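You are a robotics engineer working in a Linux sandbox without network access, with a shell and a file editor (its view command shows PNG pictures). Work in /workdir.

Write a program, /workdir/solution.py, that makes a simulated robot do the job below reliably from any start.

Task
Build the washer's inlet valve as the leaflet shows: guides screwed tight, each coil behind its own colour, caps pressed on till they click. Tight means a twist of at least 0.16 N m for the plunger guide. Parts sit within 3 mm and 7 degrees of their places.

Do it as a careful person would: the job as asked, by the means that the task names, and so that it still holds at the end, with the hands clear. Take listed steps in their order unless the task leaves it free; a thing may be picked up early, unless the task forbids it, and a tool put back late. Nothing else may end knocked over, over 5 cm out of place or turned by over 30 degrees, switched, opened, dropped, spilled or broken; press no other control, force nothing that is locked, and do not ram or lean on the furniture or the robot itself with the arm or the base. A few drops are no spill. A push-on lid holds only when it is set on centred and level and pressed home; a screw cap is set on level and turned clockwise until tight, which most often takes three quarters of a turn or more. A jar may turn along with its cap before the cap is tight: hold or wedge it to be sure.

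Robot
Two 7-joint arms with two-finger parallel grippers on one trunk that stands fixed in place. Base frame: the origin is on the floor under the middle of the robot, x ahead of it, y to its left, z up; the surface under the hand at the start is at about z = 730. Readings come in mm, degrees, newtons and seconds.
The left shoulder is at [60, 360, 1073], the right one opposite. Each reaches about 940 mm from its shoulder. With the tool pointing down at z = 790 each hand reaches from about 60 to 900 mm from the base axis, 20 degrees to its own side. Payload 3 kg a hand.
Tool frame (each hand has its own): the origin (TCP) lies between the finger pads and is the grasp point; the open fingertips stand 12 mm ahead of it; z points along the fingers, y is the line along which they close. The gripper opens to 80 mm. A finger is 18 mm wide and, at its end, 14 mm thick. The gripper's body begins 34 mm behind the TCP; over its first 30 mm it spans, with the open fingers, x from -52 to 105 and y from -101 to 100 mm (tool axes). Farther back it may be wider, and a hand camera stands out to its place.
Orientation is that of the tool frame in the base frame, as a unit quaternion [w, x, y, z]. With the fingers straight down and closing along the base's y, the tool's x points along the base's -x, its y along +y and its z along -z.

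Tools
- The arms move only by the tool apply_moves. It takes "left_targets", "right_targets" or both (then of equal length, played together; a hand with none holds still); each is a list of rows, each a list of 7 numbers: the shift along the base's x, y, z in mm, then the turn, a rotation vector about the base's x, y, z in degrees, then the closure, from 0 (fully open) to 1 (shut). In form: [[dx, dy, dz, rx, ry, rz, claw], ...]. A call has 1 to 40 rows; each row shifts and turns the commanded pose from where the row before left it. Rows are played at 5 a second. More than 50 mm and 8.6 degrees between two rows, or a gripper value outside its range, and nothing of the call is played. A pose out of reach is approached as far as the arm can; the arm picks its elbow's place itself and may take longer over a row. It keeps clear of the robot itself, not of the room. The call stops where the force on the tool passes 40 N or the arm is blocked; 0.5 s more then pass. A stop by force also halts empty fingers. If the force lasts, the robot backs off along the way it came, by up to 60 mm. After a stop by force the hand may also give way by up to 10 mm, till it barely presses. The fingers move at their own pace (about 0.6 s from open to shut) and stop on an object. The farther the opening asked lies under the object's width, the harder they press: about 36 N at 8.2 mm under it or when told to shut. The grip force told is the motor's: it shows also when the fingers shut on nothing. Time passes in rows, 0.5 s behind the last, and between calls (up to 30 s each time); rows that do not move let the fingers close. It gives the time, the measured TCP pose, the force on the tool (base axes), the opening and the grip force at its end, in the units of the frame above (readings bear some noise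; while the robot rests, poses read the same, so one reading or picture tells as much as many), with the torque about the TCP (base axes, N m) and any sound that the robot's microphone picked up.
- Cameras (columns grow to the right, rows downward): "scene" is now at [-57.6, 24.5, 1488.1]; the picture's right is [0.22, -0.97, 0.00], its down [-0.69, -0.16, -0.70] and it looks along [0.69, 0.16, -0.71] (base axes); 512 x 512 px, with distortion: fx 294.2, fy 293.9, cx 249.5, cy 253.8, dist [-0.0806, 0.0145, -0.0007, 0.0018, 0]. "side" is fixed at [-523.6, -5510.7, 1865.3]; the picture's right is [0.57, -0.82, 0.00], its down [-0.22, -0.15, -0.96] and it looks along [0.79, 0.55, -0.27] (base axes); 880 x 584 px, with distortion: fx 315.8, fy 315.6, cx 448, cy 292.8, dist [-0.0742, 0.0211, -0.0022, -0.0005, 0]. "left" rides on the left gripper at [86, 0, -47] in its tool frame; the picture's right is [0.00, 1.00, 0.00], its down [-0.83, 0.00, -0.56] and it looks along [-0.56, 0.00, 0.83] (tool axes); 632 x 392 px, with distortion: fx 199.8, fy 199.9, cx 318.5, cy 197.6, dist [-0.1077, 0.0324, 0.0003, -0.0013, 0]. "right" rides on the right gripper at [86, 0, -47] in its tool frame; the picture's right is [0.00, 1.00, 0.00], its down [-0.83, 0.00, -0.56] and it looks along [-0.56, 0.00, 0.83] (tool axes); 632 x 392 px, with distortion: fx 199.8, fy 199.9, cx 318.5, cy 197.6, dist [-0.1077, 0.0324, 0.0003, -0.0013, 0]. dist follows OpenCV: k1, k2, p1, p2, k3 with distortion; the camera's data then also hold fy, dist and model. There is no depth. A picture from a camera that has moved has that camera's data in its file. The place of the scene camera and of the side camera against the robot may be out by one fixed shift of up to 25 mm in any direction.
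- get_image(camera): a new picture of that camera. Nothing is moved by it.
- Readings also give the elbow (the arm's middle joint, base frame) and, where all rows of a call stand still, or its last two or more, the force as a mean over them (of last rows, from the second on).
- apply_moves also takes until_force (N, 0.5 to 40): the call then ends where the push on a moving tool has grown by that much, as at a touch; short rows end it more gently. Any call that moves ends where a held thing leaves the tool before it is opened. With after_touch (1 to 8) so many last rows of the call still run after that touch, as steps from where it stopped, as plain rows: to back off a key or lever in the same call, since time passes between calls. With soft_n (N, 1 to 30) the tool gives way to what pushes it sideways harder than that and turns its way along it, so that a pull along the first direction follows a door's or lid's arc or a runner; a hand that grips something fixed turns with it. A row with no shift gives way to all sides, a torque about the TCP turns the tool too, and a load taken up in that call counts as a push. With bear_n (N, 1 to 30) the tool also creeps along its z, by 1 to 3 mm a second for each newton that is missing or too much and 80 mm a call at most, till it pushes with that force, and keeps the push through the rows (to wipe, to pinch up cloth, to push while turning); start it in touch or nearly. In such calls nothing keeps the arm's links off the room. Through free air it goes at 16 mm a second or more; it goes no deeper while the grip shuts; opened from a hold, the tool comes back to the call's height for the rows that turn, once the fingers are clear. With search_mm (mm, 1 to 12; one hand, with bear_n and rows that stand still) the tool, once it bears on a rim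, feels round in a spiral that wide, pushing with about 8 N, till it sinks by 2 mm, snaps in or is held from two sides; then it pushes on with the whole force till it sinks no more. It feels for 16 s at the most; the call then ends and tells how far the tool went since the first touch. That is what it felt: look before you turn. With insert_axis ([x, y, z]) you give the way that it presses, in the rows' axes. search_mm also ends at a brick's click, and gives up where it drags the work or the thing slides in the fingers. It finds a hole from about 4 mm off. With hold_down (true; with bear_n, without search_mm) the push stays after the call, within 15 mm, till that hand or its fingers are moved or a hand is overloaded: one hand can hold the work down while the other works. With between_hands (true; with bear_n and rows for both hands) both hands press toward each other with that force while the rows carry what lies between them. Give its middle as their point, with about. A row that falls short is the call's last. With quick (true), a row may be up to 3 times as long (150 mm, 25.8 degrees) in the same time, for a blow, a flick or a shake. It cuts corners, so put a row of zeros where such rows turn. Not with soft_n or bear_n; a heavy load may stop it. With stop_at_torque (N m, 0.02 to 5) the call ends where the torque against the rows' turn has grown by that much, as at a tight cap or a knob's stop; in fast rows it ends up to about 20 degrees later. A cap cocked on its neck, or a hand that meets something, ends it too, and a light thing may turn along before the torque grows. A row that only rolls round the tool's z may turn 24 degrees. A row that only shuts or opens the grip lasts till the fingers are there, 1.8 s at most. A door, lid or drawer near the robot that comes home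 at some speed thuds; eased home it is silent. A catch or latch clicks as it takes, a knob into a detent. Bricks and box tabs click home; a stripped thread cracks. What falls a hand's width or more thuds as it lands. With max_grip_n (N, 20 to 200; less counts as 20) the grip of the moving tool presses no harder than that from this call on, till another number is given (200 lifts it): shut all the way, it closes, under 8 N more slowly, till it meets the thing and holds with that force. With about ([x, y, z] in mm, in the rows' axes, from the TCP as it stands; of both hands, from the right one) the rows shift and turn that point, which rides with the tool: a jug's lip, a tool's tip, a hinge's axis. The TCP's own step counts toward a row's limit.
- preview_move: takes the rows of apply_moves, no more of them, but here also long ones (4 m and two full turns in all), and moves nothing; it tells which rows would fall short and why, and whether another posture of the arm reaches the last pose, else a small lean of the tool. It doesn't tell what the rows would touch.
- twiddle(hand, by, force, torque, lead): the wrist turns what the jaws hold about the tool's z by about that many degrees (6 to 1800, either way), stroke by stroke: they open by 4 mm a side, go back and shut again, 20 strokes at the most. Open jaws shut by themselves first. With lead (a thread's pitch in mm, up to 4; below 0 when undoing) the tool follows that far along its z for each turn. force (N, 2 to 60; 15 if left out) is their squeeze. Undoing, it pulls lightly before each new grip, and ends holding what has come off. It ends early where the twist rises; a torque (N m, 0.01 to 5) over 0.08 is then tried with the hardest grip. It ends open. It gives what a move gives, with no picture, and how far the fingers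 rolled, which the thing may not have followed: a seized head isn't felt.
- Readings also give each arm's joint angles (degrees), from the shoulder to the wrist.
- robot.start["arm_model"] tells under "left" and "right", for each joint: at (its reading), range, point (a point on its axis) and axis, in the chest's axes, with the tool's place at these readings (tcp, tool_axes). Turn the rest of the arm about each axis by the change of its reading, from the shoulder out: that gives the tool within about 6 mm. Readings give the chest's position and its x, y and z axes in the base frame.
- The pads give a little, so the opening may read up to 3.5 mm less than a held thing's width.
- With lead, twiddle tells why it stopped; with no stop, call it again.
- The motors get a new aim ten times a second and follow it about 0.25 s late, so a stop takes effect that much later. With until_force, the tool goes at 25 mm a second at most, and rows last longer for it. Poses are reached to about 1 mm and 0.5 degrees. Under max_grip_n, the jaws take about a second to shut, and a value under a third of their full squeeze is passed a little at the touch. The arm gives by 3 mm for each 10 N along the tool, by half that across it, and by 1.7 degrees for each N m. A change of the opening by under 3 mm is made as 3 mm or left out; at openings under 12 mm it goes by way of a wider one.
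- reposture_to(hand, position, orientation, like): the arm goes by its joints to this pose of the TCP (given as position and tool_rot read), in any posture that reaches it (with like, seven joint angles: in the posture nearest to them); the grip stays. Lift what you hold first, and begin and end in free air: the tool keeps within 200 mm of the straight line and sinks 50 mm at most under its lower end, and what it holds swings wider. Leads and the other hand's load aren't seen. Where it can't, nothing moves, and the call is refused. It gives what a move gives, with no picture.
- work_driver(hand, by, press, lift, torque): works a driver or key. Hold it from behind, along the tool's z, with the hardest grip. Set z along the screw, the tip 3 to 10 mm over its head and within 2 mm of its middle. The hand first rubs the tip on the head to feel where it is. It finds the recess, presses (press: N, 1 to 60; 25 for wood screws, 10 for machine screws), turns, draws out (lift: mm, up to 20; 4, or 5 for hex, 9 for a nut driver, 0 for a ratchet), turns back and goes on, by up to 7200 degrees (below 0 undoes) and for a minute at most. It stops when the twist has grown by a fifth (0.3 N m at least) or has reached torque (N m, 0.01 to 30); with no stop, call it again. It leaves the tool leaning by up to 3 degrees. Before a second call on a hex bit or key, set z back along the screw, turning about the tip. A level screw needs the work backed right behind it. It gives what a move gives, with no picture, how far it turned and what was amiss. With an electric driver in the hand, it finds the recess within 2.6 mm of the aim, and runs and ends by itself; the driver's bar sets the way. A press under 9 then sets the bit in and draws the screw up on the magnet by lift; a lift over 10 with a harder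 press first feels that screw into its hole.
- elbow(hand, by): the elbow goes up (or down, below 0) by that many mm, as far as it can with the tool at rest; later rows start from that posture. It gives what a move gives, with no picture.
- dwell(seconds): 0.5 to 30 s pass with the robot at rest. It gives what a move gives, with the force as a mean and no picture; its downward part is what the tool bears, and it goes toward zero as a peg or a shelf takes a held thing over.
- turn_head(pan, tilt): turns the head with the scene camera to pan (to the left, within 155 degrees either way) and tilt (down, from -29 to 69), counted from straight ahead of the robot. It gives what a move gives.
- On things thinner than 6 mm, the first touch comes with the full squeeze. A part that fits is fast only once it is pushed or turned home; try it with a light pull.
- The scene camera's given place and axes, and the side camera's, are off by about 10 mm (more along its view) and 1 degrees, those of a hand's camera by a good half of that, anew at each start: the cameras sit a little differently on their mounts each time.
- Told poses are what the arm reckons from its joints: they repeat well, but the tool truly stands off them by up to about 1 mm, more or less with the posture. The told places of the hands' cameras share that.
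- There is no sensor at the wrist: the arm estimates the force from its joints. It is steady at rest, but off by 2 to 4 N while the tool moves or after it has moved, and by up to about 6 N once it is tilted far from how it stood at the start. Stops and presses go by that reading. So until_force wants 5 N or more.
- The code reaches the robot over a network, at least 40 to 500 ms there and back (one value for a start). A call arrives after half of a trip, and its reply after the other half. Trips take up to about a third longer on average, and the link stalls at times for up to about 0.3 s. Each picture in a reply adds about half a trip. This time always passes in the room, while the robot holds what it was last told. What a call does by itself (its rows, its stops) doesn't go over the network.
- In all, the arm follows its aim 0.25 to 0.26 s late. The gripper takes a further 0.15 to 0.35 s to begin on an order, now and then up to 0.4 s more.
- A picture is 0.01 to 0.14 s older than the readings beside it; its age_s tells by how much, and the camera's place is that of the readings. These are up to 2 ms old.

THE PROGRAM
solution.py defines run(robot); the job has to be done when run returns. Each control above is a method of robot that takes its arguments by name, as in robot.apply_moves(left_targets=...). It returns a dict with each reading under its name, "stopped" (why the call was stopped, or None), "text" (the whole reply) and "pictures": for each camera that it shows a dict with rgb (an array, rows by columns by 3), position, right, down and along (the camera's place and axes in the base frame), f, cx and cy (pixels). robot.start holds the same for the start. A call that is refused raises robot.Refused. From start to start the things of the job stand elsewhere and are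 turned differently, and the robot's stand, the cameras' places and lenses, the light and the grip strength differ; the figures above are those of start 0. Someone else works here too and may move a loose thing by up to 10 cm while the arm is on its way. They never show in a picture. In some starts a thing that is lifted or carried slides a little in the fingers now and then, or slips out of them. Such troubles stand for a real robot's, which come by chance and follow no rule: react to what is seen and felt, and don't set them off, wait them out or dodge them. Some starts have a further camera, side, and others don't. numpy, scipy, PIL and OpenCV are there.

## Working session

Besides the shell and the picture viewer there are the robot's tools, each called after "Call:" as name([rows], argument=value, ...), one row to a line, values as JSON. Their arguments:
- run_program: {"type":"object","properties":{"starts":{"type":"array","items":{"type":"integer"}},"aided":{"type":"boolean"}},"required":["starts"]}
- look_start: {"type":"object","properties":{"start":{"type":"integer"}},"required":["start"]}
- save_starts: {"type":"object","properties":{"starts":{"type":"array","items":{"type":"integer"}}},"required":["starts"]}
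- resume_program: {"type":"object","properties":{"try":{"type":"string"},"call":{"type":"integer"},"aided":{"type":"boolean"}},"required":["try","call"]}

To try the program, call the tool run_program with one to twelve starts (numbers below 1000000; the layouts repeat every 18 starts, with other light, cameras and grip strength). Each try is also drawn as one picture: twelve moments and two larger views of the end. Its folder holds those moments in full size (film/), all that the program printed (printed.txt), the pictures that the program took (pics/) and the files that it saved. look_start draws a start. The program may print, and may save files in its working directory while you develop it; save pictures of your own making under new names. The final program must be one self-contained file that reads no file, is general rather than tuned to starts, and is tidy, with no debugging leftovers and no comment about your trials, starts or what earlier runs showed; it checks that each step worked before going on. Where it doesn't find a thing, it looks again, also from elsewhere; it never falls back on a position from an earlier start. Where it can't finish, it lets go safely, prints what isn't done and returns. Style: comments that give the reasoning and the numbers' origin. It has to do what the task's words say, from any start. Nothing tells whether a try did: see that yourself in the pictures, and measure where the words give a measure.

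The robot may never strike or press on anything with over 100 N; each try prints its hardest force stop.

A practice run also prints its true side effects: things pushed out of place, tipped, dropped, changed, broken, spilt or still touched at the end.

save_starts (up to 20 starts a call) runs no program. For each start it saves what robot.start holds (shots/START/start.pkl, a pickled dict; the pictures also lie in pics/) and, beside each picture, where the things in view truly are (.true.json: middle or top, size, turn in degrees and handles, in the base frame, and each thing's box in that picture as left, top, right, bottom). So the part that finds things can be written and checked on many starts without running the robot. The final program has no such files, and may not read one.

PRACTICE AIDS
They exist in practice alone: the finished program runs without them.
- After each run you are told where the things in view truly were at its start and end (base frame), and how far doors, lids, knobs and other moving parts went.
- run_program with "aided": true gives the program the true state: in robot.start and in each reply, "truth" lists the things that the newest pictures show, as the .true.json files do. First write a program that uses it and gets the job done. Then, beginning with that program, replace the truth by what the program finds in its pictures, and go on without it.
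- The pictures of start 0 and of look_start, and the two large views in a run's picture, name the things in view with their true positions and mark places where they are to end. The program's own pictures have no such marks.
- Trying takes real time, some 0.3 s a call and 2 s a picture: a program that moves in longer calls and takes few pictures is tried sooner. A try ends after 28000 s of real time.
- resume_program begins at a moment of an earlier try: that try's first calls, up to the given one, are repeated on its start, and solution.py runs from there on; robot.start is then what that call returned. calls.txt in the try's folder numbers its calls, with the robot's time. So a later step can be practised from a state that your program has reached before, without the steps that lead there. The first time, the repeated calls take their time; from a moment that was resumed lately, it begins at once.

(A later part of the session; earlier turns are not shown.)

View /workdir/tmp/scenes.png

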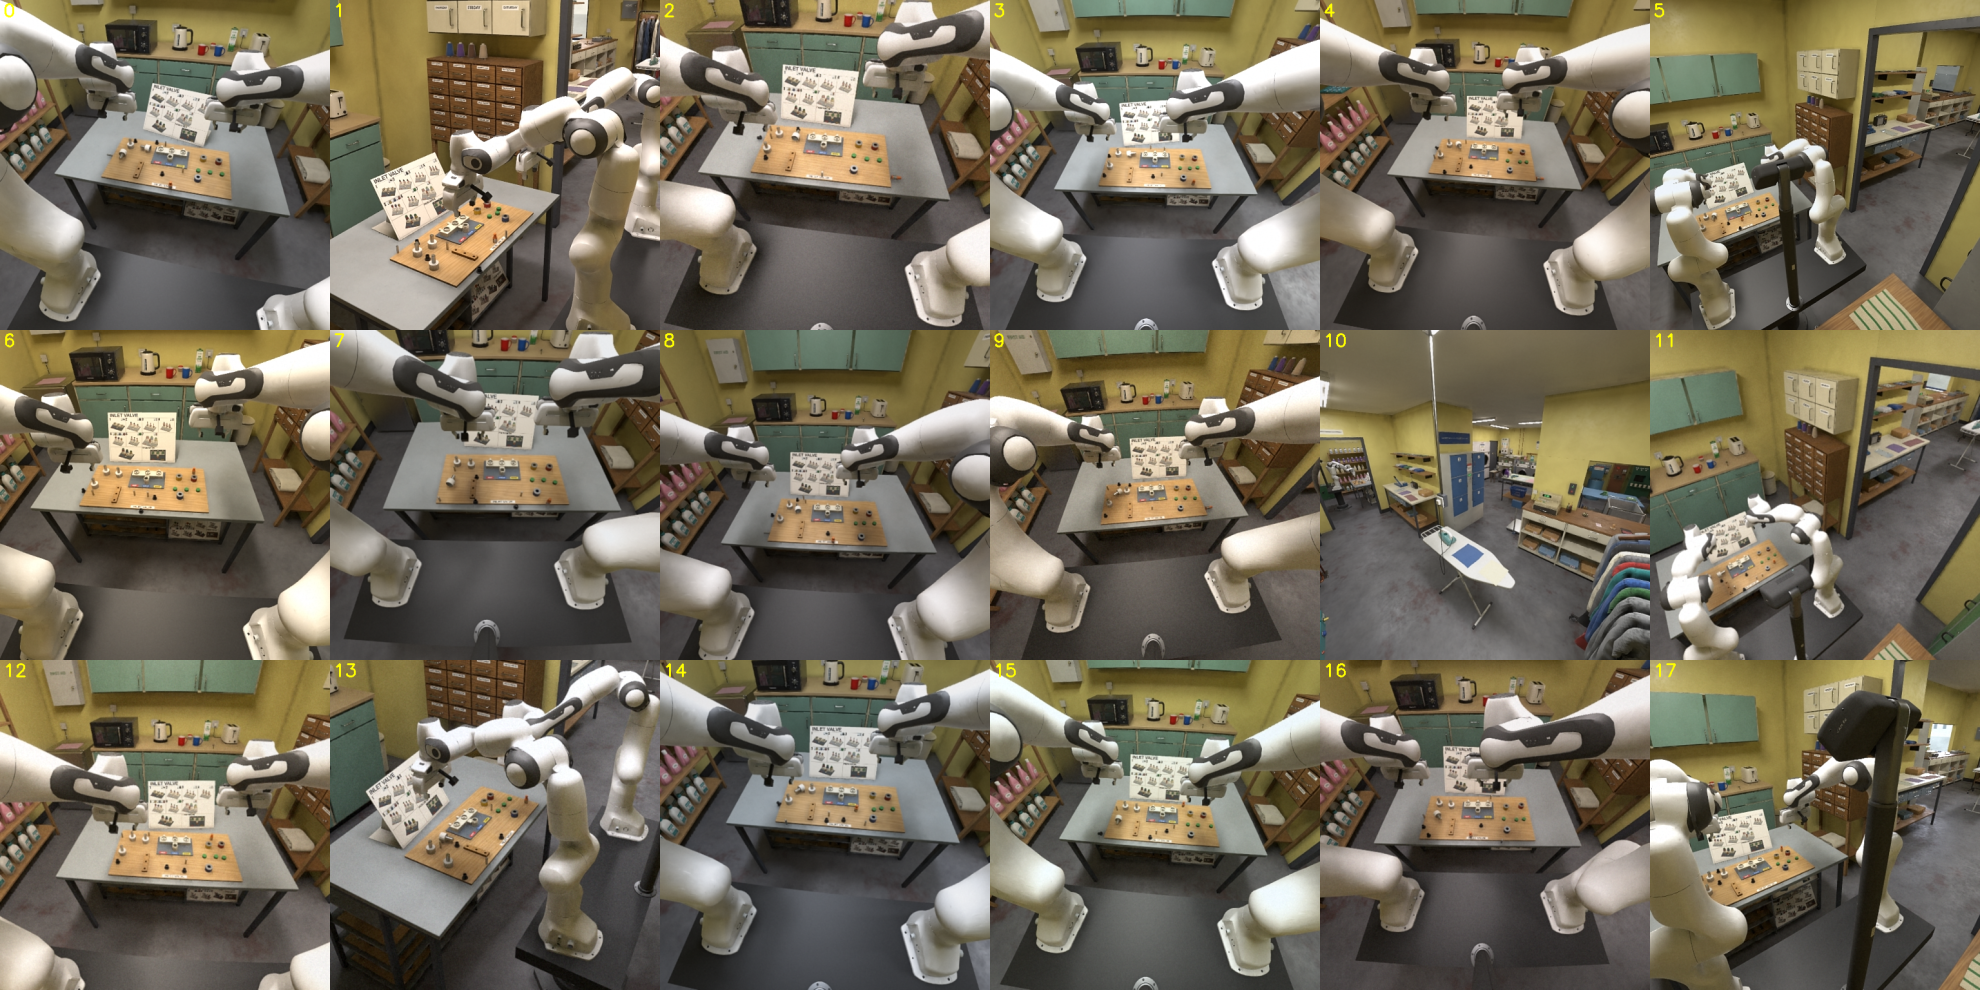

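View /workdir/tmp/r0.png

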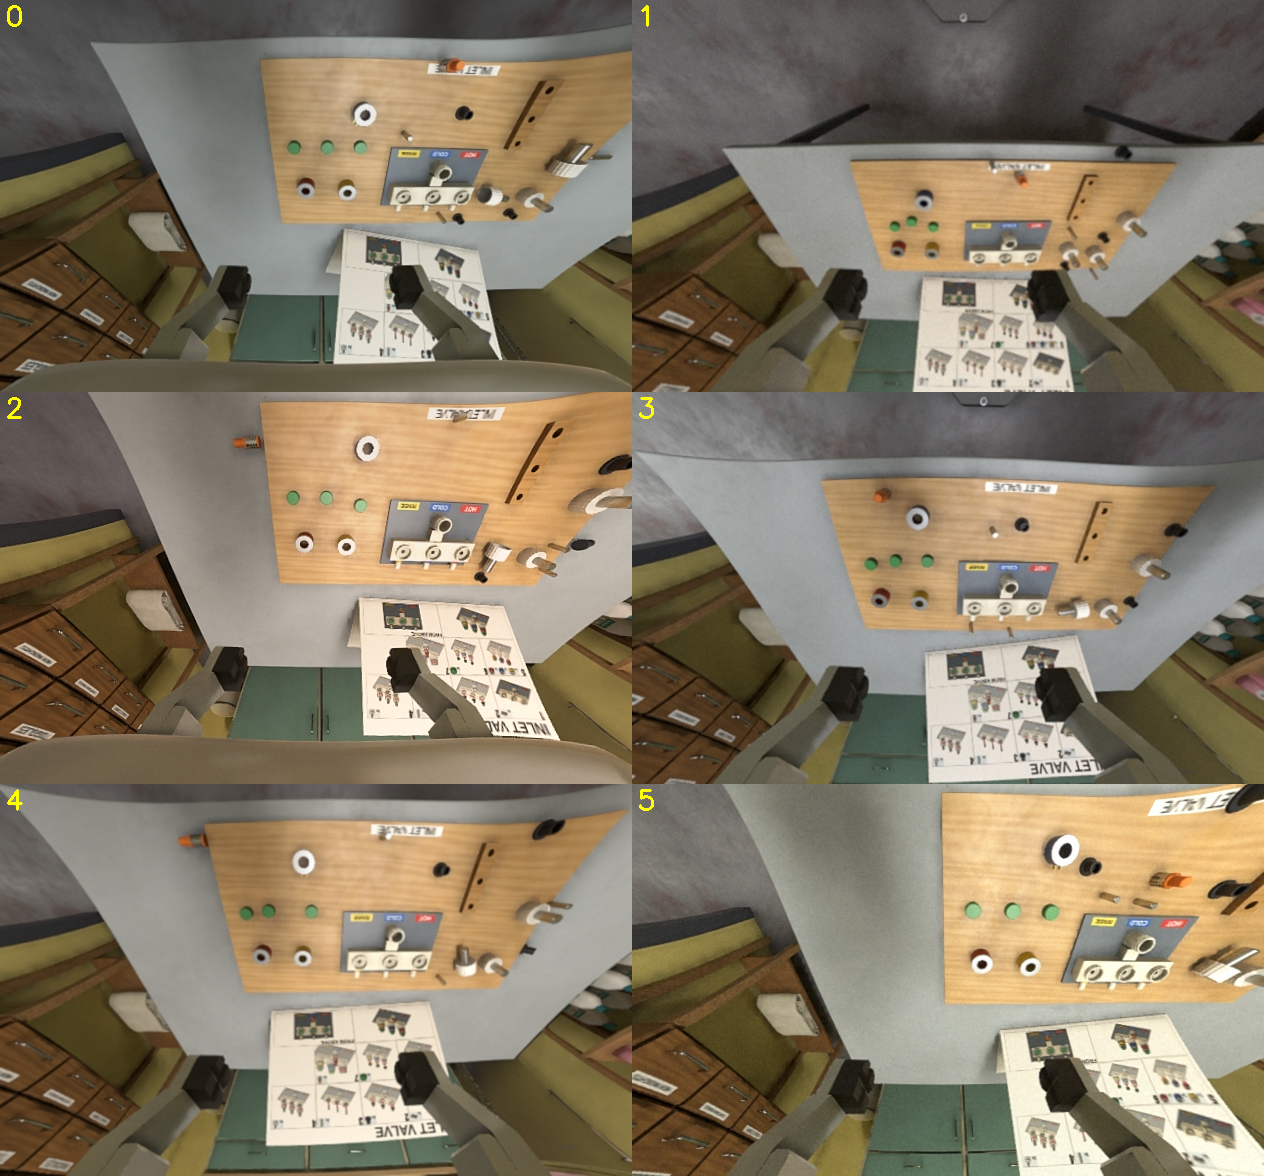

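View /workdir/tmp/r1.png

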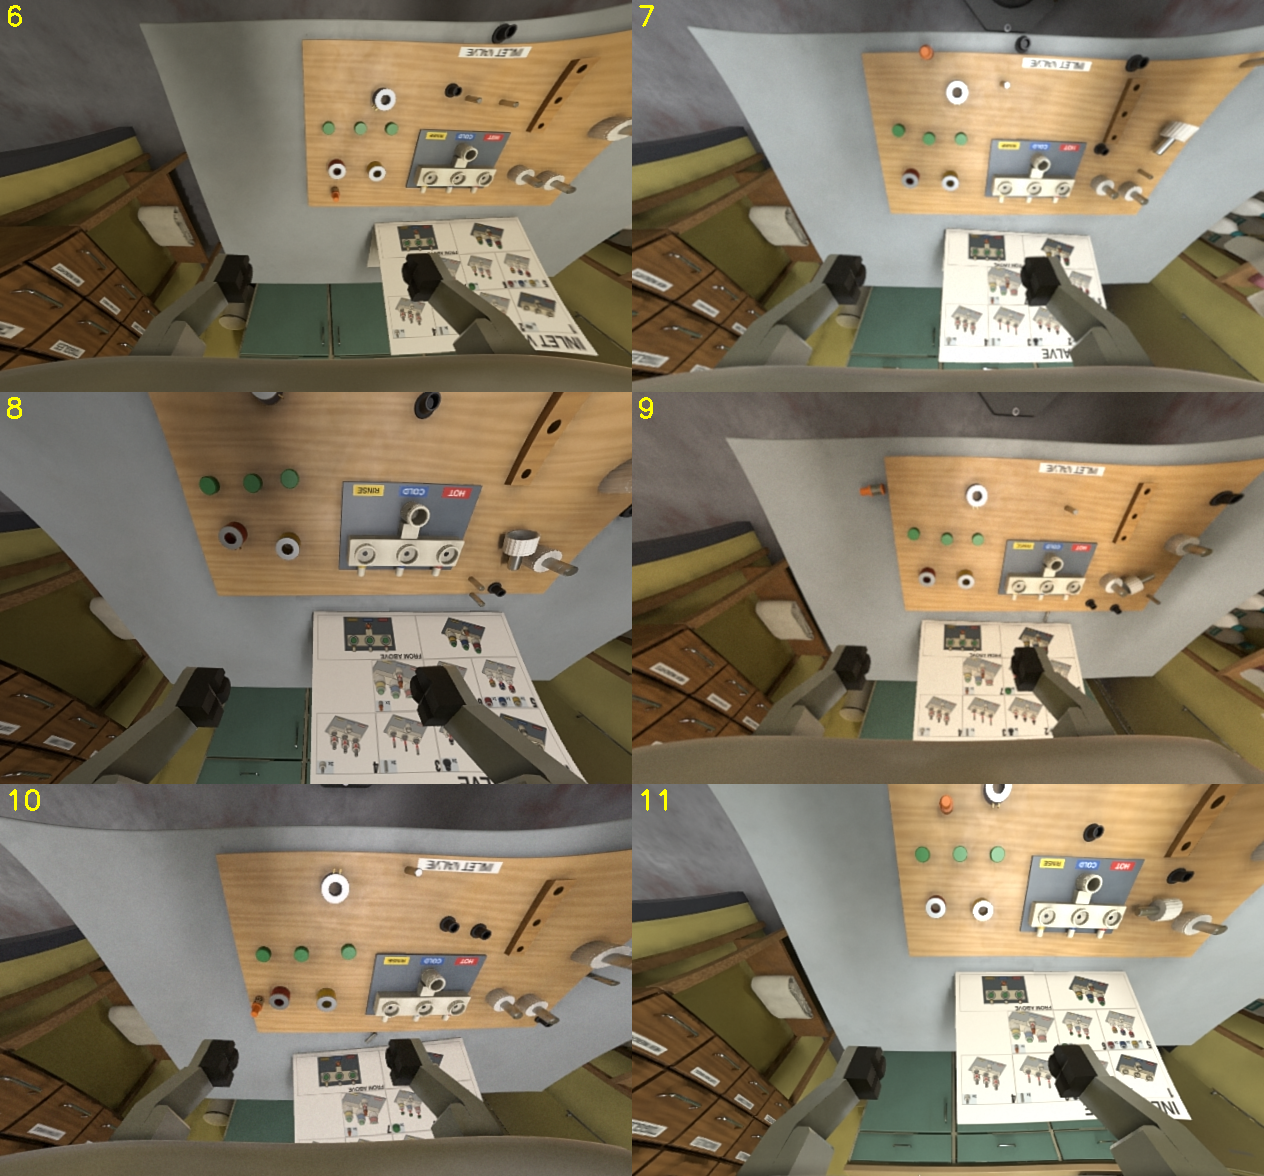

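View /workdir/tmp/r2.png

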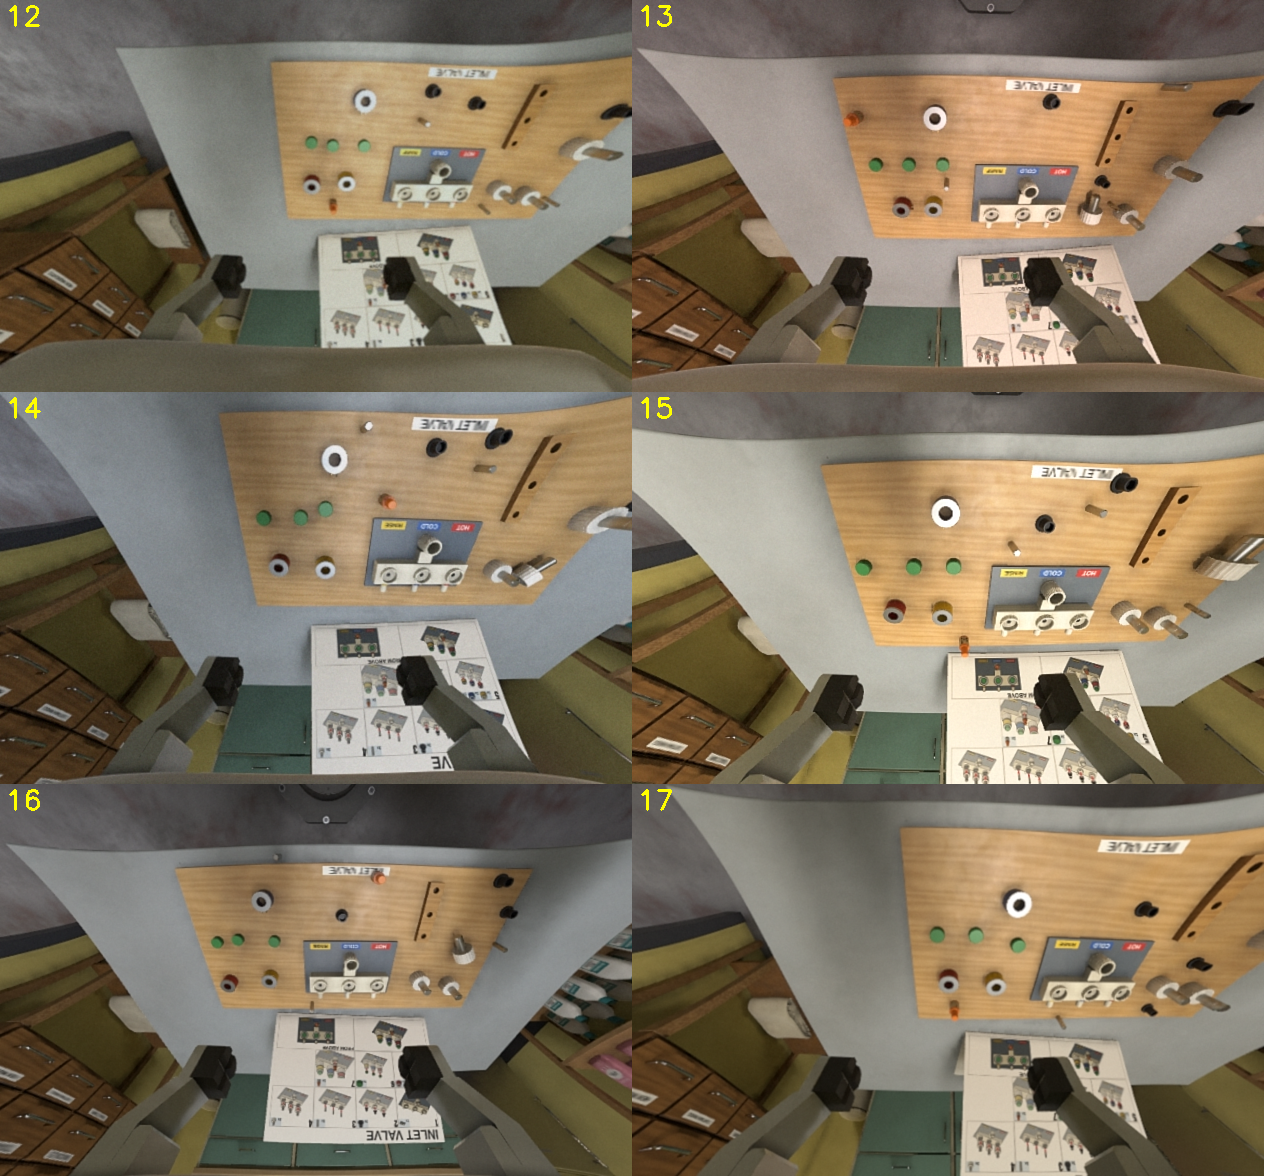

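```bash
cd /workdir; python3 -c "
import json,pickle,glob,numpy as np
from scipy.spatial.transform import Rotation as Ro
np.set_printoptions(precision=3,suppress=True,linewidth=200)
for i in range(18):
    s=pickle.load(open(f'shots/{i}/start.pkl','rb'))
    for h in ('left','right'):
        q=s[h+'_tool_rot']; R=Ro.from_quat(q[1:]+q[:1]).as_matrix(); p=np.array(s[h+'_position']); c=s['pictures'][h]
        print(i,h,q,R.T@(c['position']-p),R.T@c['right'],R.T@c['along'],c['f'],c['fy'],c['cx'],c['cy'],c['dist'])
    print('   ',s['left_joint angles'],s['right_joint angles'])
" 
```

```text
0 left [-0.001, 0.0, 1.0, 0.0] [ 86.394   0.8   -47.027] [-0.     1.     0.001] [-0.564 -0.001  0.826] 199.8 199.9 318.5 197.6 [-0.108  0.032  0.    -0.001  0.   ]
0 right [0.0, 0.0, 1.0, 0.0] [ 86.1   0.4 -47.6] [-0.  1.  0.] [-0.562 -0.     0.827] 199.8 199.9 318.5 197.6 [-0.108  0.032  0.    -0.001  0.   ]
    [-0.5, -1.7, -0.2, 123.3, 0.0, 58.5, -0.7] [19.6, 11.1, 5.6, 107.2, -1.2, 61.8, 25.6]
1 left [0.0, 0.0, 1.0, 0.0] [ 86.7  -0.1 -46.6] [-0.  1.  0.] [-0.563 -0.     0.827] 199.8 199.9 318.5 197.6 [-0.108  0.032  0.    -0.001  0.   ]
1 right [0.0, 0.0, 1.0, 0.0] [ 86.2   0.5 -47.8] [ 0.  1. -0.] [-0.562  0.     0.827] 199.8 199.9 318.5 197.6 [-0.108  0.032  0.    -0.001  0.   ]
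    [0.8, -8.6, 1.3, 133.1, 0.2, 55.4, 1.9] [31.2, -2.5, 4.8, 125.8, 0.3, 56.7, 35.9]
2 left [-0.001, 0.001, 1.0, 0.0] [ 86.595   0.927 -46.427] [ 0.001  1.    -0.   ] [-0.562  0.001  0.827] 199.8 199.9 318.5 197.6 [-0.108  0.032  0.    -0.001  0.   ]
2 right [0.0, 0.001, 1.0, 0.0] [ 85.502   1.029 -48.1  ] [0.001 1.    0.001] [-0.56  -0.     0.828] 199.8 199.9 318.5 197.6 [-0.108  0.032  0.    -0.001  0.   ]
    [-0.4, -23.6, 4.1, 155.6, 2.2, 48.0, 1.9] [17.8, 0.3, 4.0, 115.9, 0.0, 63.8, 21.8]
3 left [0.001, 0.0, 1.0, 0.0] [ 86.707  -1.1   -46.574] [ 0.002  1.    -0.001] [-0.562  0.002  0.827] 199.8 199.9 318.5 197.6 [-0.108  0.032  0.    -0.001  0.   ]
3 right [-0.001, 0.001, 1.0, -0.001] [ 86.996  -0.07  -47.726] [ 0.002  1.    -0.002] [-0.563  0.003  0.827] 199.8 199.9 318.5 197.6 [-0.108  0.032  0.    -0.001  0.   ]
    [5.5, 2.2, 3.3, 129.0, -0.2, 48.7, 8.9] [21.0, -7.1, 5.7, 129.4, 0.8, 57.7, 26.2]
4 left [-0.001, 0.0, 1.0, 0.0] [ 86.694  -0.3   -46.727] [0. 1. 0.] [-0.563 -0.     0.826] 199.8 199.9 318.5 197.6 [-0.108  0.032  0.    -0.001  0.   ]
4 right [0.0, 0.0, 1.0, 0.0] [ 86.4   0.1 -48. ] [ 0.  1. -0.] [-0.562  0.     0.827] 199.8 199.9 318.5 197.6 [-0.108  0.032  0.    -0.001  0.   ]
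    [6.7, -5.5, 4.9, 122.8, 0.6, 62.7, 11.3] [17.7, 10.8, 5.3, 102.4, -1.1, 66.9, 23.3]
5 left [0.0, 0.0, 1.0, 0.0] [ 86.5  -1.2 -46.7] [0. 1. 0.] [-0.562 -0.     0.827] 199.8 199.9 318.5 197.6 [-0.108  0.032  0.    -0.001  0.   ]
5 right [0.0, 0.0, 1.0, 0.0] [ 86.6  -0.5 -47.9] [0. 1. 0.] [-0.562  0.     0.827] 199.8 199.9 318.5 197.6 [-0.108  0.032  0.    -0.001  0.   ]
    [2.3, 0.9, -0.2, 126.3, 0.0, 52.8, 2.1] [7.3, 12.1, 4.8, 110.9, -1.2, 57.0, 12.7]
6 left [0.0, -0.001, 1.0, 0.0] [ 85.901  -0.628 -46.7  ] [-0.001  1.     0.   ] [-0.564 -0.     0.826] 199.8 199.9 318.5 197.6 [-0.108  0.032  0.    -0.001  0.   ]
6 right [0.0, 0.0, 1.0, 0.0] [ 86.5  -0.6 -47.6] [0. 1. 0.] [-0.564 -0.     0.826] 199.8 199.9 318.5 197.6 [-0.108  0.032  0.    -0.001  0.   ]
    [-0.5, -9.4, 0.9, 139.2, 0.2, 50.2, 0.4] [14.5, 16.9, 3.1, 93.8, -0.9, 69.3, 17.8]
7 left [0.0, 0.001, 1.0, 0.0] [ 86.5    -0.273 -47.1  ] [ 0.     1.    -0.001] [-0.561  0.001  0.828] 199.8 199.9 318.5 197.6 [-0.108  0.032  0.    -0.001  0.   ]
7 right [0.0, 0.001, 1.0, 0.001] [ 86.501   0.322 -47.699] [-0.  1. -0.] [-0.561 -0.     0.828] 199.8 199.9 318.5 197.6 [-0.108  0.032  0.    -0.001  0.   ]
    [25.9, 0.3, 6.1, 127.1, -0.1, 52.7, 31.9] [9.0, -24.8, 5.5, 142.8, 2.8, 61.8, 12.8]
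8 left [0.001, -0.001, 1.0, 0.0] [ 85.208  -0.529 -46.671] [ 0.  1. -0.] [-0.561  0.     0.828] 199.8 199.9 318.5 197.6 [-0.108  0.032  0.    -0.001  0.   ]
8 right [0.002, -0.003, 1.0, 0.002] [ 85.715  -0.594 -47.847] [0.    1.    0.001] [-0.562 -0.001  0.827] 199.8 199.9 318.5 197.6 [-0.108  0.032  0.    -0.001  0.   ]
    [-1.0, -9.7, 4.5, 135.9, 1.0, 53.6, 3.0] [17.3, 7.9, 4.1, 118.1, -0.6, 53.8, 21.4]
9 left [0.0, 0.001, 1.0, 0.0] [ 85.2    0.03 -46.9 ] [-0.001  1.     0.   ] [-0.562 -0.001  0.827] 199.8 199.9 318.5 197.6 [-0.108  0.032  0.    -0.001  0.   ]
9 right [0.0, 0.0, 1.0, -0.001] [ 85.3    -0.395 -47.599] [-0.001  1.    -0.001] [-0.561  0.001  0.828] 199.8 199.9 318.5 197.6 [-0.108  0.032  0.    -0.001  0.   ]
    [11.1, 16.2, 4.4, 110.1, -1.5, 53.8, 16.0] [3.9, -18.7, 4.8, 138.1, 1.7, 60.6, 7.5]
10 left [0.0, 0.0, 1.0, 0.0] [ 86.6  -0.6 -46.7] [0.002 1.    0.001] [-0.561  0.001  0.828] 199.8 199.9 318.5 197.6 [-0.108  0.032  0.    -0.001  0.   ]
10 right [0.0, 0.0, 1.0, 0.0] [ 86.5   0.  -47.9] [0.002 1.    0.001] [-0.562  0.001  0.827] 199.8 199.9 318.5 197.6 [-0.108  0.032  0.    -0.001  0.   ]
    [1.1, -16.0, 0.2, 139.6, 0.1, 56.4, 1.2] [22.0, 3.8, 4.8, 127.6, -0.4, 48.7, 27.1]
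11 left [0.0, 0.0, 1.0, 0.0] [ 84.5   0.7 -46.8] [0.001 1.    0.   ] [-0.562  0.001  0.827] 199.8 199.9 318.5 197.6 [-0.108  0.032  0.    -0.001  0.   ]
11 right [0.001, -0.001, 1.0, 0.001] [ 85.005  -0.035 -47.77 ] [0.001 1.    0.001] [-0.561  0.     0.828] 199.8 199.9 318.5 197.6 [-0.108  0.032  0.    -0.001  0.   ]
    [7.5, 11.5, 4.8, 106.4, -1.1, 62.1, 12.7] [10.8, 13.8, 4.5, 98.6, -1.1, 67.6, 15.5]
12 left [-0.001, 0.001, 1.0, -0.001] [ 84.793  -0.063 -46.531] [ 0.001  1.    -0.001] [-0.561  0.001  0.827] 199.8 199.9 318.5 197.6 [-0.108  0.032  0.    -0.001  0.   ]
12 right [0.0, 0.0, 1.0, 0.0] [ 82.9  -0.6 -44.5] [0. 1. 0.] [-0.562 -0.     0.827] 199.8 199.9 318.5 197.6 [-0.108  0.032  0.    -0.001  0.   ]
    [14.4, -8.8, 5.2, 133.6, 1.1, 55.3, 18.8] [5.6, 0.7, 4.1, 118.0, -0.1, 61.3, 9.7]
13 left [0.0, 0.0, 1.0, 0.0] [ 86.8  -0.3 -46.8] [0.    1.    0.001] [-0.561 -0.001  0.828] 199.8 199.9 318.5 197.6 [-0.108  0.032  0.    -0.001  0.   ]
13 right [0.0, 0.0, 1.0, 0.0] [ 86.5   0.2 -47.8] [0.001 1.    0.001] [-0.561 -0.001  0.828] 199.8 199.9 318.5 197.6 [-0.108  0.032  0.    -0.001  0.   ]
    [7.3, 11.3, 5.5, 103.9, -1.2, 64.9, 13.2] [17.3, -4.5, 5.0, 130.0, 0.4, 54.5, 22.0]
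14 left [0.0, 0.0, 1.0, 0.0] [ 86.4  -0.6 -47. ] [ 0.001  1.    -0.   ] [-0.562  0.001  0.827] 199.8 199.9 318.5 197.6 [-0.108  0.032  0.    -0.001  0.   ]
14 right [0.0, 0.001, 1.0, 0.0] [ 86.301   0.227 -47.9  ] [ 0.001  1.    -0.001] [-0.562  0.002  0.827] 199.8 199.9 318.5 197.6 [-0.108  0.032  0.    -0.001  0.   ]
    [8.7, -13.3, 7.7, 141.6, 2.3, 51.5, 14.8] [9.9, 11.3, 4.5, 109.1, -1.0, 59.7, 14.9]
15 left [0.0, 0.0, 1.0, 0.0] [ 86.4  -0.8 -47. ] [ 0.     1.    -0.001] [-0.563  0.001  0.827] 199.8 199.9 318.5 197.6 [-0.108  0.032  0.    -0.001  0.   ]
15 right [0.0, 0.0, 1.0, 0.0] [ 86.7   0.2 -47.9] [-0.001  1.    -0.   ] [-0.563 -0.     0.826] 199.8 199.9 318.5 197.6 [-0.108  0.032  0.    -0.001  0.   ]
    [5.1, 4.9, 2.1, 122.4, -0.3, 52.8, 7.3] [12.0, -1.0, 8.2, 133.2, 0.2, 47.8, 20.2]
16 left [0.001, 0.0, 1.0, 0.0] [ 84.506   0.1   -46.969] [-0.     1.    -0.001] [-0.562  0.001  0.827] 199.8 199.9 318.5 197.6 [-0.108  0.032  0.    -0.001  0.   ]
16 right [0.0, 0.0, 1.0, 0.0] [ 85.1  -0.3 -47.5] [-0.     1.    -0.001] [-0.563  0.001  0.826] 199.8 199.9 318.5 197.6 [-0.108  0.032  0.    -0.001  0.   ]
    [1.9, -17.1, 1.0, 144.6, 0.4, 52.4, 2.6] [37.0, -13.2, 5.5, 130.4, 1.4, 62.7, 41.7]
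17 left [0.0, -0.001, 1.0, -0.001] [ 86.801  -0.22  -46.899] [-0.002  1.     0.   ] [-0.563 -0.001  0.827] 199.8 199.9 318.5 197.6 [-0.108  0.032  0.    -0.001  0.   ]
17 right [0.0, 0.0, 1.0, 0.0] [ 86.1   0.3 -48. ] [-0.002  1.     0.001] [-0.562 -0.001  0.827] 199.8 199.9 318.5 197.6 [-0.108  0.032  0.    -0.001  0.   ]
    [8.8, -0.8, 3.1, 118.5, 0.1, 62.2, 11.8] [5.3, 4.7, 2.2, 122.0, -0.3, 53.3, 7.7]
```

Call:
look_start(start=14)

```text
clock: 0.0
left_position: [489.9, 232.2, 1017.8]
left_tool_rot: [0.0, 0.0, 1.0, 0.0]
left_force: [0.0, 0.0, 0.0]
left_moment: [0.0, 0.0, 0.0]
left_finger_gap: 80.1
left_gripper_force: 0.1
left_joint angles: [8.7, -13.3, 7.7, 141.6, 2.3, 51.5, 14.8]
left_elbow: [65.1, 348.0, 1399.0]
right_position: [645.5, -213.2, 1036.4]
right_tool_rot: [0.0, 0.001, 1.0, 0.0]
right_force: [-0.1, -0.1, 0.0]
right_moment: [0.02, 0.0, 0.0]
right_finger_gap: 80.1
right_gripper_force: 0.2
right_joint angles: [9.9, 11.3, 4.5, 109.1, -1.0, 59.7, 14.9]
right_elbow: [200.1, -329.0, 1367.0]
chest position: [-0.1, 0.1, 1073.0]
chest axes: [[1.0, -0.0002, 0.0], [0.0002, 1.0, 0.0], [0.0, 0.0, 1.0]]
head pan, tilt: [5.8, 51.8]
pictures: runs/002_start14/pics/000_scene.png, runs/002_start14/pics/000_right.png, runs/002_start14/pics/000_left.png, runs/002_start14/pics/000_side.png
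```

```bash
cd /workdir; cat > geo.py <<'EOF'
import numpy as np, cv2, pickle, json
def K(p): return np.array([[p['f'],0,p['cx']],[0,p.get('fy',p['f']),p['cy']],[0,0,1.]])
def Rc(p): return np.array([p['right'],p['down'],p['along']],float).T
def ray(p,uv):
    n=cv2.undistortPointsIter(np.array(uv,float).reshape(-1,1,2),K(p),np.array(p['dist'],float),None,None,(3,50,1e-9)).reshape(-1,2)
    return np.c_[n,np.ones(len(n))]@Rc(p).T
def onz(p,uv,z):
    d=ray(p,uv); o=np.array(p['position'],float)
    return o+d*((z-o[2])/d[:,2])[:,None]
def proj(p,X):
    Xc=(np.array(X,float).reshape(-1,3)-p['position'])@Rc(p)
    return cv2.projectPoints(Xc,np.zeros(3),np.zeros(3),K(p),np.array(p['dist'],float))[0].reshape(-1,2)
def tri(obs):
    A=np.zeros((3,3));b=np.zeros(3)
    for p,uv in obs:
        d=ray(p,uv)[0];d/=np.linalg.norm(d);M=np.eye(3)-np.outer(d,d);A+=M;b+=M@np.array(p['position'])
    return np.linalg.solve(A,b)
def load(i): return pickle.load(open(f'shots/{i}/start.pkl','rb'))
EOF
python3 -c "
from geo import *
np.set_printoptions(precision=1,suppress=True)
s=load(0);P=s['pictures']
print(onz(P['right'],[(345,229),(478,250),(262,60),(282,222),(535,220),(391,148),(487,150),(381,205)],735))
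print(onz(P['left'],[(160,240),(313,255),(376,68),(356,223)],735))
print(onz(P['scene'],[(140+412/5,110+452/5),(140+880/5,110+588/5)],730))
s=load(4);P=s['pictures']
print(onz(P['right'],[(272,1011-784),(429,1002-784)],730))
print(ray(P['right'],[(267,1146-784),(446,1137-784)]),P['right']['position'])
"

```

```text
[[ 866.7  -39.5  735. ]
 [ 957.5  361.7  735. ]
 [ 513.2 -193.1  735. ]
 [ 843.8 -193.4  735. ]
 [ 843.8  468.2  735. ]
 [ 657.3   34.1  735. ]
 [ 655.9  236.1  735. ]
 [ 793.    37.8  735. ]]
[[895.6 -74.1 735. ]
 [945.7 351.2 735. ]
 [503.9 458.3 735. ]
 [827.9 457.8 735. ]]
[[970.4 384.7 730. ]
 [875.5 -32.7 730. ]]
[[ 912.1 -251.8  730. ]
 [ 882.1  177.5  730. ]]
[[ 1.3 -0.3 -0.3]
 [ 1.3  0.7 -0.3]] [ 539.9 -124.6 1134.3]
```

```bash
cd /workdir; cat > devlib.py <<'EOF'
import numpy as np, pickle
from scipy.spatial.transform import Rotation as Ro
np.set_printoptions(precision=2,suppress=True,linewidth=200)
DOWN=np.diag([-1.,1.,-1.])
def rv(v): return Ro.from_rotvec(np.radians(v)).as_matrix()
def down(yaw=0,pitch=0): return rv([0,0,yaw])@rv([0,pitch,0])@DOWN
def quat(q): return Ro.from_quat(list(q[1:])+[q[0]]).as_matrix()
class Arm:
    def __init__(s,robot,h):
        s.r=robot;s.h=h;s.claw=0.;s.take(robot.start);s.n=0
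        s.cp=s.p.copy();s.cR=s.R.copy()
    def take(s,o):
        s.o=o;s.p=np.array(o[s.h+'_position'],float);s.R=quat(o[s.h+'_tool_rot']);s.f=np.array(o[s.h+'_force']);s.gap=o[s.h+'_finger_gap']
    def rows(s,rows,**k):
        o=s.r.apply_moves(**{s.h+'_targets':[[float(x) for x in r] for r in rows]},**k);s.take(o);return o
    def go(s,p=None,R=None,gap=None,step=40,astep=8,hold=0,**k):
        p=s.p if p is None else np.array(p,float);R=s.R if R is None else R
        if gap is not None: s.claw=1-gap/80
        d=p-s.p;w=np.degrees(Ro.from_matrix(R@s.R.T).as_rotvec())
        n=int(max(1,np.ceil(np.linalg.norm(d)/step),np.ceil(np.linalg.norm(w)/astep)))
        rows=[[*(d/n),*(w/n),s.claw]]*n+[[0,0,0,0,0,0,s.claw]]*hold
        for i in range(0,len(rows),40):
            o=s.rows(rows[i:i+40],**k)
            if o['stopped']: break
        return o
    def say(s,t=''):
        print(t,s.h,'t',s.o['clock'],'p',s.p,'z',s.R[:,2],'f',s.f,'m',s.o[s.h+'_moment'],'gap',s.gap,'gf',s.o[s.h+'_gripper_force'],'stop',s.o['stopped'],'q',s.o[s.h+'_joint angles'])
    def snap(s,name,cam=None):
        o=s.r.get_image(camera=cam or s.h)
        pickle.dump(o,open(name+'.pkl','wb'));return o
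EOF
cat > body.py <<'EOF'
def run(robot):
    import os,sys
    print(os.getcwd(),os.listdir('.'),sys.version, os.path.exists('/workdir/devlib.py'))
    L=Arm(robot,'left');R=Arm(robot,'right')
    o=R.go([560,-250,1050]);print(o['text']);print(o.keys(),list(o['pictures']))
    # leaflet
    for k,(p,yaw) in enumerate([((860,270,1030),-10),((850,170,1030),-10),((830,70,1030),-10),((830,270,930),-10),((800,60,930),-10)]):
        L.go(p,down(yaw,0));L.say();o=L.snap(f'leaf{k}')
    print(o['text'],o.keys())
    L.go([740,130,950],down());L.snap('top');
    L.go([740,130,860],down());L.snap('body');
    L.go([740,330,860],down());L.snap('guides');
    L.go([600,130,820],down());L.snap('dia');
    L.go([540,100,820],down());L.snap('filter');
    L.go([650,480,820],down());L.snap('plunger');
    L.go([650,480,1000],down())
    R.go([600,-50,900]);R.go([600,-50,810]);R.snap('coil')
    R.go([700,-90,810]);R.snap('coil2')
EOF
cat devlib.py body.py > solution.py
```

```text
(no output)
```

Call:
run_program(starts=[0], aided=true)

```text
start 0: the program ran to its end; ended at 25 s after 29 calls; force stops 0; side effects: none; picture: runs/003_start0/film.png
truly, at the start (base frame, mm): diaphragm middle [579.0, 151.0, 751.0], turned -98.0 degrees; plunger middle [809.0, 179.0, 758.0], turned 85.0 degrees; red coil middle [733.0, -135.0, 753.0], turned -90.0 degrees; diaphragm middle [822.0, 235.0, 751.0], turned -23.0 degrees; plunger middle [618.0, 49.0, 758.0], turned -148.0 degrees; blue coil middle [585.0, -33.0, 753.0], turned -135.0 degrees; diaphragm middle [808.0, 368.0, 751.0], turned -174.0 degrees; plunger middle [667.0, 480.0, 735.0], turned -1.0 degrees; yellow coil middle [738.0, -50.0, 753.0], turned -90.0 degrees; inlet filter middle [507.0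, 96.0, 762.0], turned -33.0 degrees; plunger guide middle [749.0, 288.0, 760.0], turned 79.0 degrees; coil cap middle [645.0, -30.0, 746.0], turned -90.0 degrees; plunger guide middle [755.0, 380.0, 771.0], turned -90.0 degrees; coil cap middle [645.0, -92.0, 746.0], turned -90.0 degrees; plunger guide middle [659.0, 399.0, 760.0], turned -178.0 degrees; coil cap middle [645.0, -154.0, 746.0], turned -90.0 degrees
truly, at the end (base frame, mm): diaphragm middle [579.0, 151.0, 751.0], turned -98.0 degrees; plunger middle [809.0, 179.0, 758.0], turned 85.0 degrees; red coil middle [733.0, -135.0, 753.0], turned -90.0 degrees; diaphragm middle [822.0, 235.0, 751.0], turned -23.0 degrees; plunger middle [618.0, 49.0, 758.0], turned -148.0 degrees; blue coil middle [585.0, -33.0, 753.0], turned -135.0 degrees; diaphragm middle [808.0, 368.0, 751.0], turned -174.0 degrees; plunger middle [667.0, 480.0, 735.0], turned -1.0 degrees; yellow coil middle [738.0, -50.0, 753.0], turned -90.0 degrees; inlet filter middle [507.0, 96.0, 762.0], turned -33.0 degrees; plunger guide middle [749.0, 288.0, 760.0], turned 79.0 degrees; coil cap middle [645.0, -30.0, 746.0], turned -90.0 degrees; plunger guide middle [755.0, 380.0, 771.0], turned -90.0 degrees; coil cap middle [645.0, -92.0, 746.0], turned -90.0 degrees; plunger guide middle [659.0, 399.0, 760.0], turned -178.0 degrees; coil cap middle [645.0, -154.0, 746.0], turned -90.0 degrees
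/workdir/runs/003_start0 ['.link', 'solution.py', 'printed.txt', 'pics'] 3.13.15 (main, Aug  5 2026, 12:25:43) [GCC 15.3.0] True
clock: 1.4
left_position: [591.2, 366.2, 1053.1]
left_tool_rot: [-0.001, 0.0, 1.0, 0.0]
left_force: [-0.3, 1.2, -0.4]
left_moment: [0.02, 0.02, -0.05]
left_finger_gap: 80.0
left_gripper_force: 0.1
left_joint angles: [-0.5, -1.7, -0.2, 123.3, 0.0, 58.5, -0.7]
left_elbow: [133.1, 360.9, 1391.0]
right_position: [560.0, -249.5, 1050.3]
right_tool_rot: [0.001, -0.001, 1.0, 0.001]
right_force: [1.1, 1.6, -2.2]
right_moment: [-0.53, 0.35, -0.01]
right_finger_gap: 80.0
right_gripper_force: 0.1
right_joint angles: [12.4, -4.8, 0.0, 127.5, 0.2, 57.2, 12.2]
right_elbow: [114.1, -347.9, 1395.1]
right joints allow a turn about the tool's z of: [100.0, -220.0]
chest position: [-0.1, 0.2, 1072.8]
chest axes: [[1.0, -0.0001, -0.0001], [0.0001, 1.0, -0.0002], [0.0001, 0.0002, 1.0]]
head pan, tilt: [13.0, 45.3]
dict_keys(['stopped', 'text', 'clock', 'left_position', 'left_tool_rot', 'left_force', 'left_moment', 'left_finger_gap', 'left_gripper_force', 'left_joint angles', 'left_elbow', 'right_position', 'right_tool_rot', 'right_force', 'right_moment', 'right_finger_gap', 'right_gripper_force', 'right_joint angles', 'right_elbow', "right joints allow a turn about the tool's z of", 'chest position', 'chest axes', 'head pan, tilt', 'truth', 'pictures']) []
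 left t 3.8 p [ 843.6  275.5 1031.6] z [ 0.  0. -1.] f [-1.8  2.7 -0.3] m [-0.12, -0.07, 0.02] gap 80.0 gf 0.0 stop None q [5.4, 61.2, 2.5, 28.4, -2.3, 90.4, -2.6]
 left t 4.6 p [ 843.1  264.2 1030.7] z [ 0. -0. -1.] f [-1.8  1.7 -1.8] m [0.06, -0.13, -0.05] gap 80.0 gf 0.1 stop None q [6.2, 61.9, 2.5, 27.3, -2.3, 90.7, -2.0]
 left t 5.4 p [ 839.5  236.4 1030. ] z [ 0.  0. -1.] f [-0.5  0.9 -1.5] m [0.18, 0.1, 0.02] gap 80.0 gf 0.0 stop None q [8.3, 62.7, 2.7, 25.8, -2.5, 91.3, 0.1]
 left t 7.1 p [828.9 269.6 929.6] z [-0.  0. -1.] f [-1.7  1.8 -0.9] m [-0.03, -0.09, -0.06] gap 80.0 gf 0.0 stop None q [7.0, 51.8, -0.4, 60.0, 0.3, 68.2, -3.4]
 left t 8.9 p [800.8  59.8 930.9] z [ 0.  0. -1.] f [-3.   2.8  0.1] m [0.01, -0.21, -0.04] gap 80.0 gf 0.0 stop None q [21.6, 63.0, 1.2, 39.8, -1.3, 77.2, 12.5]
taken dict_keys(['stopped', 'text', 'taken', 'truth', 'pictures'])
```

```bash
cd /workdir; ls runs/003_start0 runs/003_start0/pics runs/003_start0/film; cat runs/003_start0/calls.txt | head -8; cat > sheet.py <<'EOF'
import sys,pickle,cv2,numpy as np
def getim(f):
    if f.endswith('.pkl'):
        o=pickle.load(open(f,'rb')); p=list(o['pictures'].values())[0] if 'pictures' in o else o
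        return np.ascontiguousarray(p['rgb'][:,:,::-1])
    return cv2.imread(f)
def sheet(ims,cols,out):
    h=max(i.shape[0] for i in ims);w=max(i.shape[1] for i in ims)
    ims=[cv2.copyMakeBorder(i,0,h-i.shape[0],0,w-i.shape[1],0) for i in ims]
    while len(ims)%cols: ims.append(np.zeros_like(ims[0]))
    cv2.imwrite(out,np.vstack([np.hstack(ims[i:i+cols]) for i in range(0,len(ims),cols)]))
if __name__=='__main__':
    out,cols,sc,crop=sys.argv[1],int(sys.argv[2]),float(sys.argv[3]),sys.argv[4]
    ims=[]
    for f in sys.argv[5:]:
        im=getim(f)
        if crop.rstrip('r') not in('-',''):
            a,b,c,d=map(int,crop.rstrip('r').split(','));im=im[b:d,a:c]
        if crop.endswith('r'): im=im[::-1,::-1]
        im=cv2.resize(im,None,fx=sc,fy=sc,interpolation=cv2.INTER_CUBIC if sc>=1 else cv2.INTER_AREA)
        cv2.putText(im,f.split('/')[-1][:-4],(3,14),0,0.5,(0,255,255),1);ims.append(im)
    sheet(ims,cols,out)
EOF
R=runs/003_start0; python3 sheet.py tmp/a.png 2 1.5 -r $R/leaf0.pkl $R/leaf2.pkl $R/leaf3.pkl $R/leaf4.pkl;  python3 sheet.py tmp/b.png 2 1.4 - $R/body.pkl $R/guides.pkl $R/dia.pkl $R/filter.pkl $R/plunger.pkl $R/coil.pkl
```

```text
runs/003_start0:
body.pkl
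calls.txt
coil.pkl
coil2.pkl
dia.pkl
film
film.png
filter.pkl
guides.pkl
leaf0.pkl
leaf1.pkl
leaf2.pkl
leaf3.pkl
leaf4.pkl
pics
plunger.pkl
printed.txt
solution.py
top.pkl

runs/003_start0/film:
00_0s.png
01_0s.png
02_5s.png
03_5s.png
04_12s.png
05_12s.png
06_19s.png
07_19s.png
08_25s.png
09_25s.png
10_25s.png
11_25s.png

runs/003_start0/pics:
000_left.json
000_left.png
000_right.json
000_right.png
000_scene.json
000_scene.png
000_side.json
000_side.png
003_left.json
003_left.png
005_left.json
005_left.png
008_left.json
008_left.png
010_left.json
010_left.png
012_left.json
012_left.png
014_left.json
014_left.png
017_left.json
017_left.png
019_left.json
019_left.png
021_left.json
021_left.png
023_left.json
023_left.png
026_left.json
026_left.png
030_right.json
030_right.png
033_right.json
033_right.png
1 1.4 s apply_moves
2 3.8 s apply_moves
3 3.8 s get_image
4 4.6 s apply_moves
5 4.6 s get_image
6 5.4 s apply_moves
7 5.5 s get_image
8 7.1 s apply_moves
```

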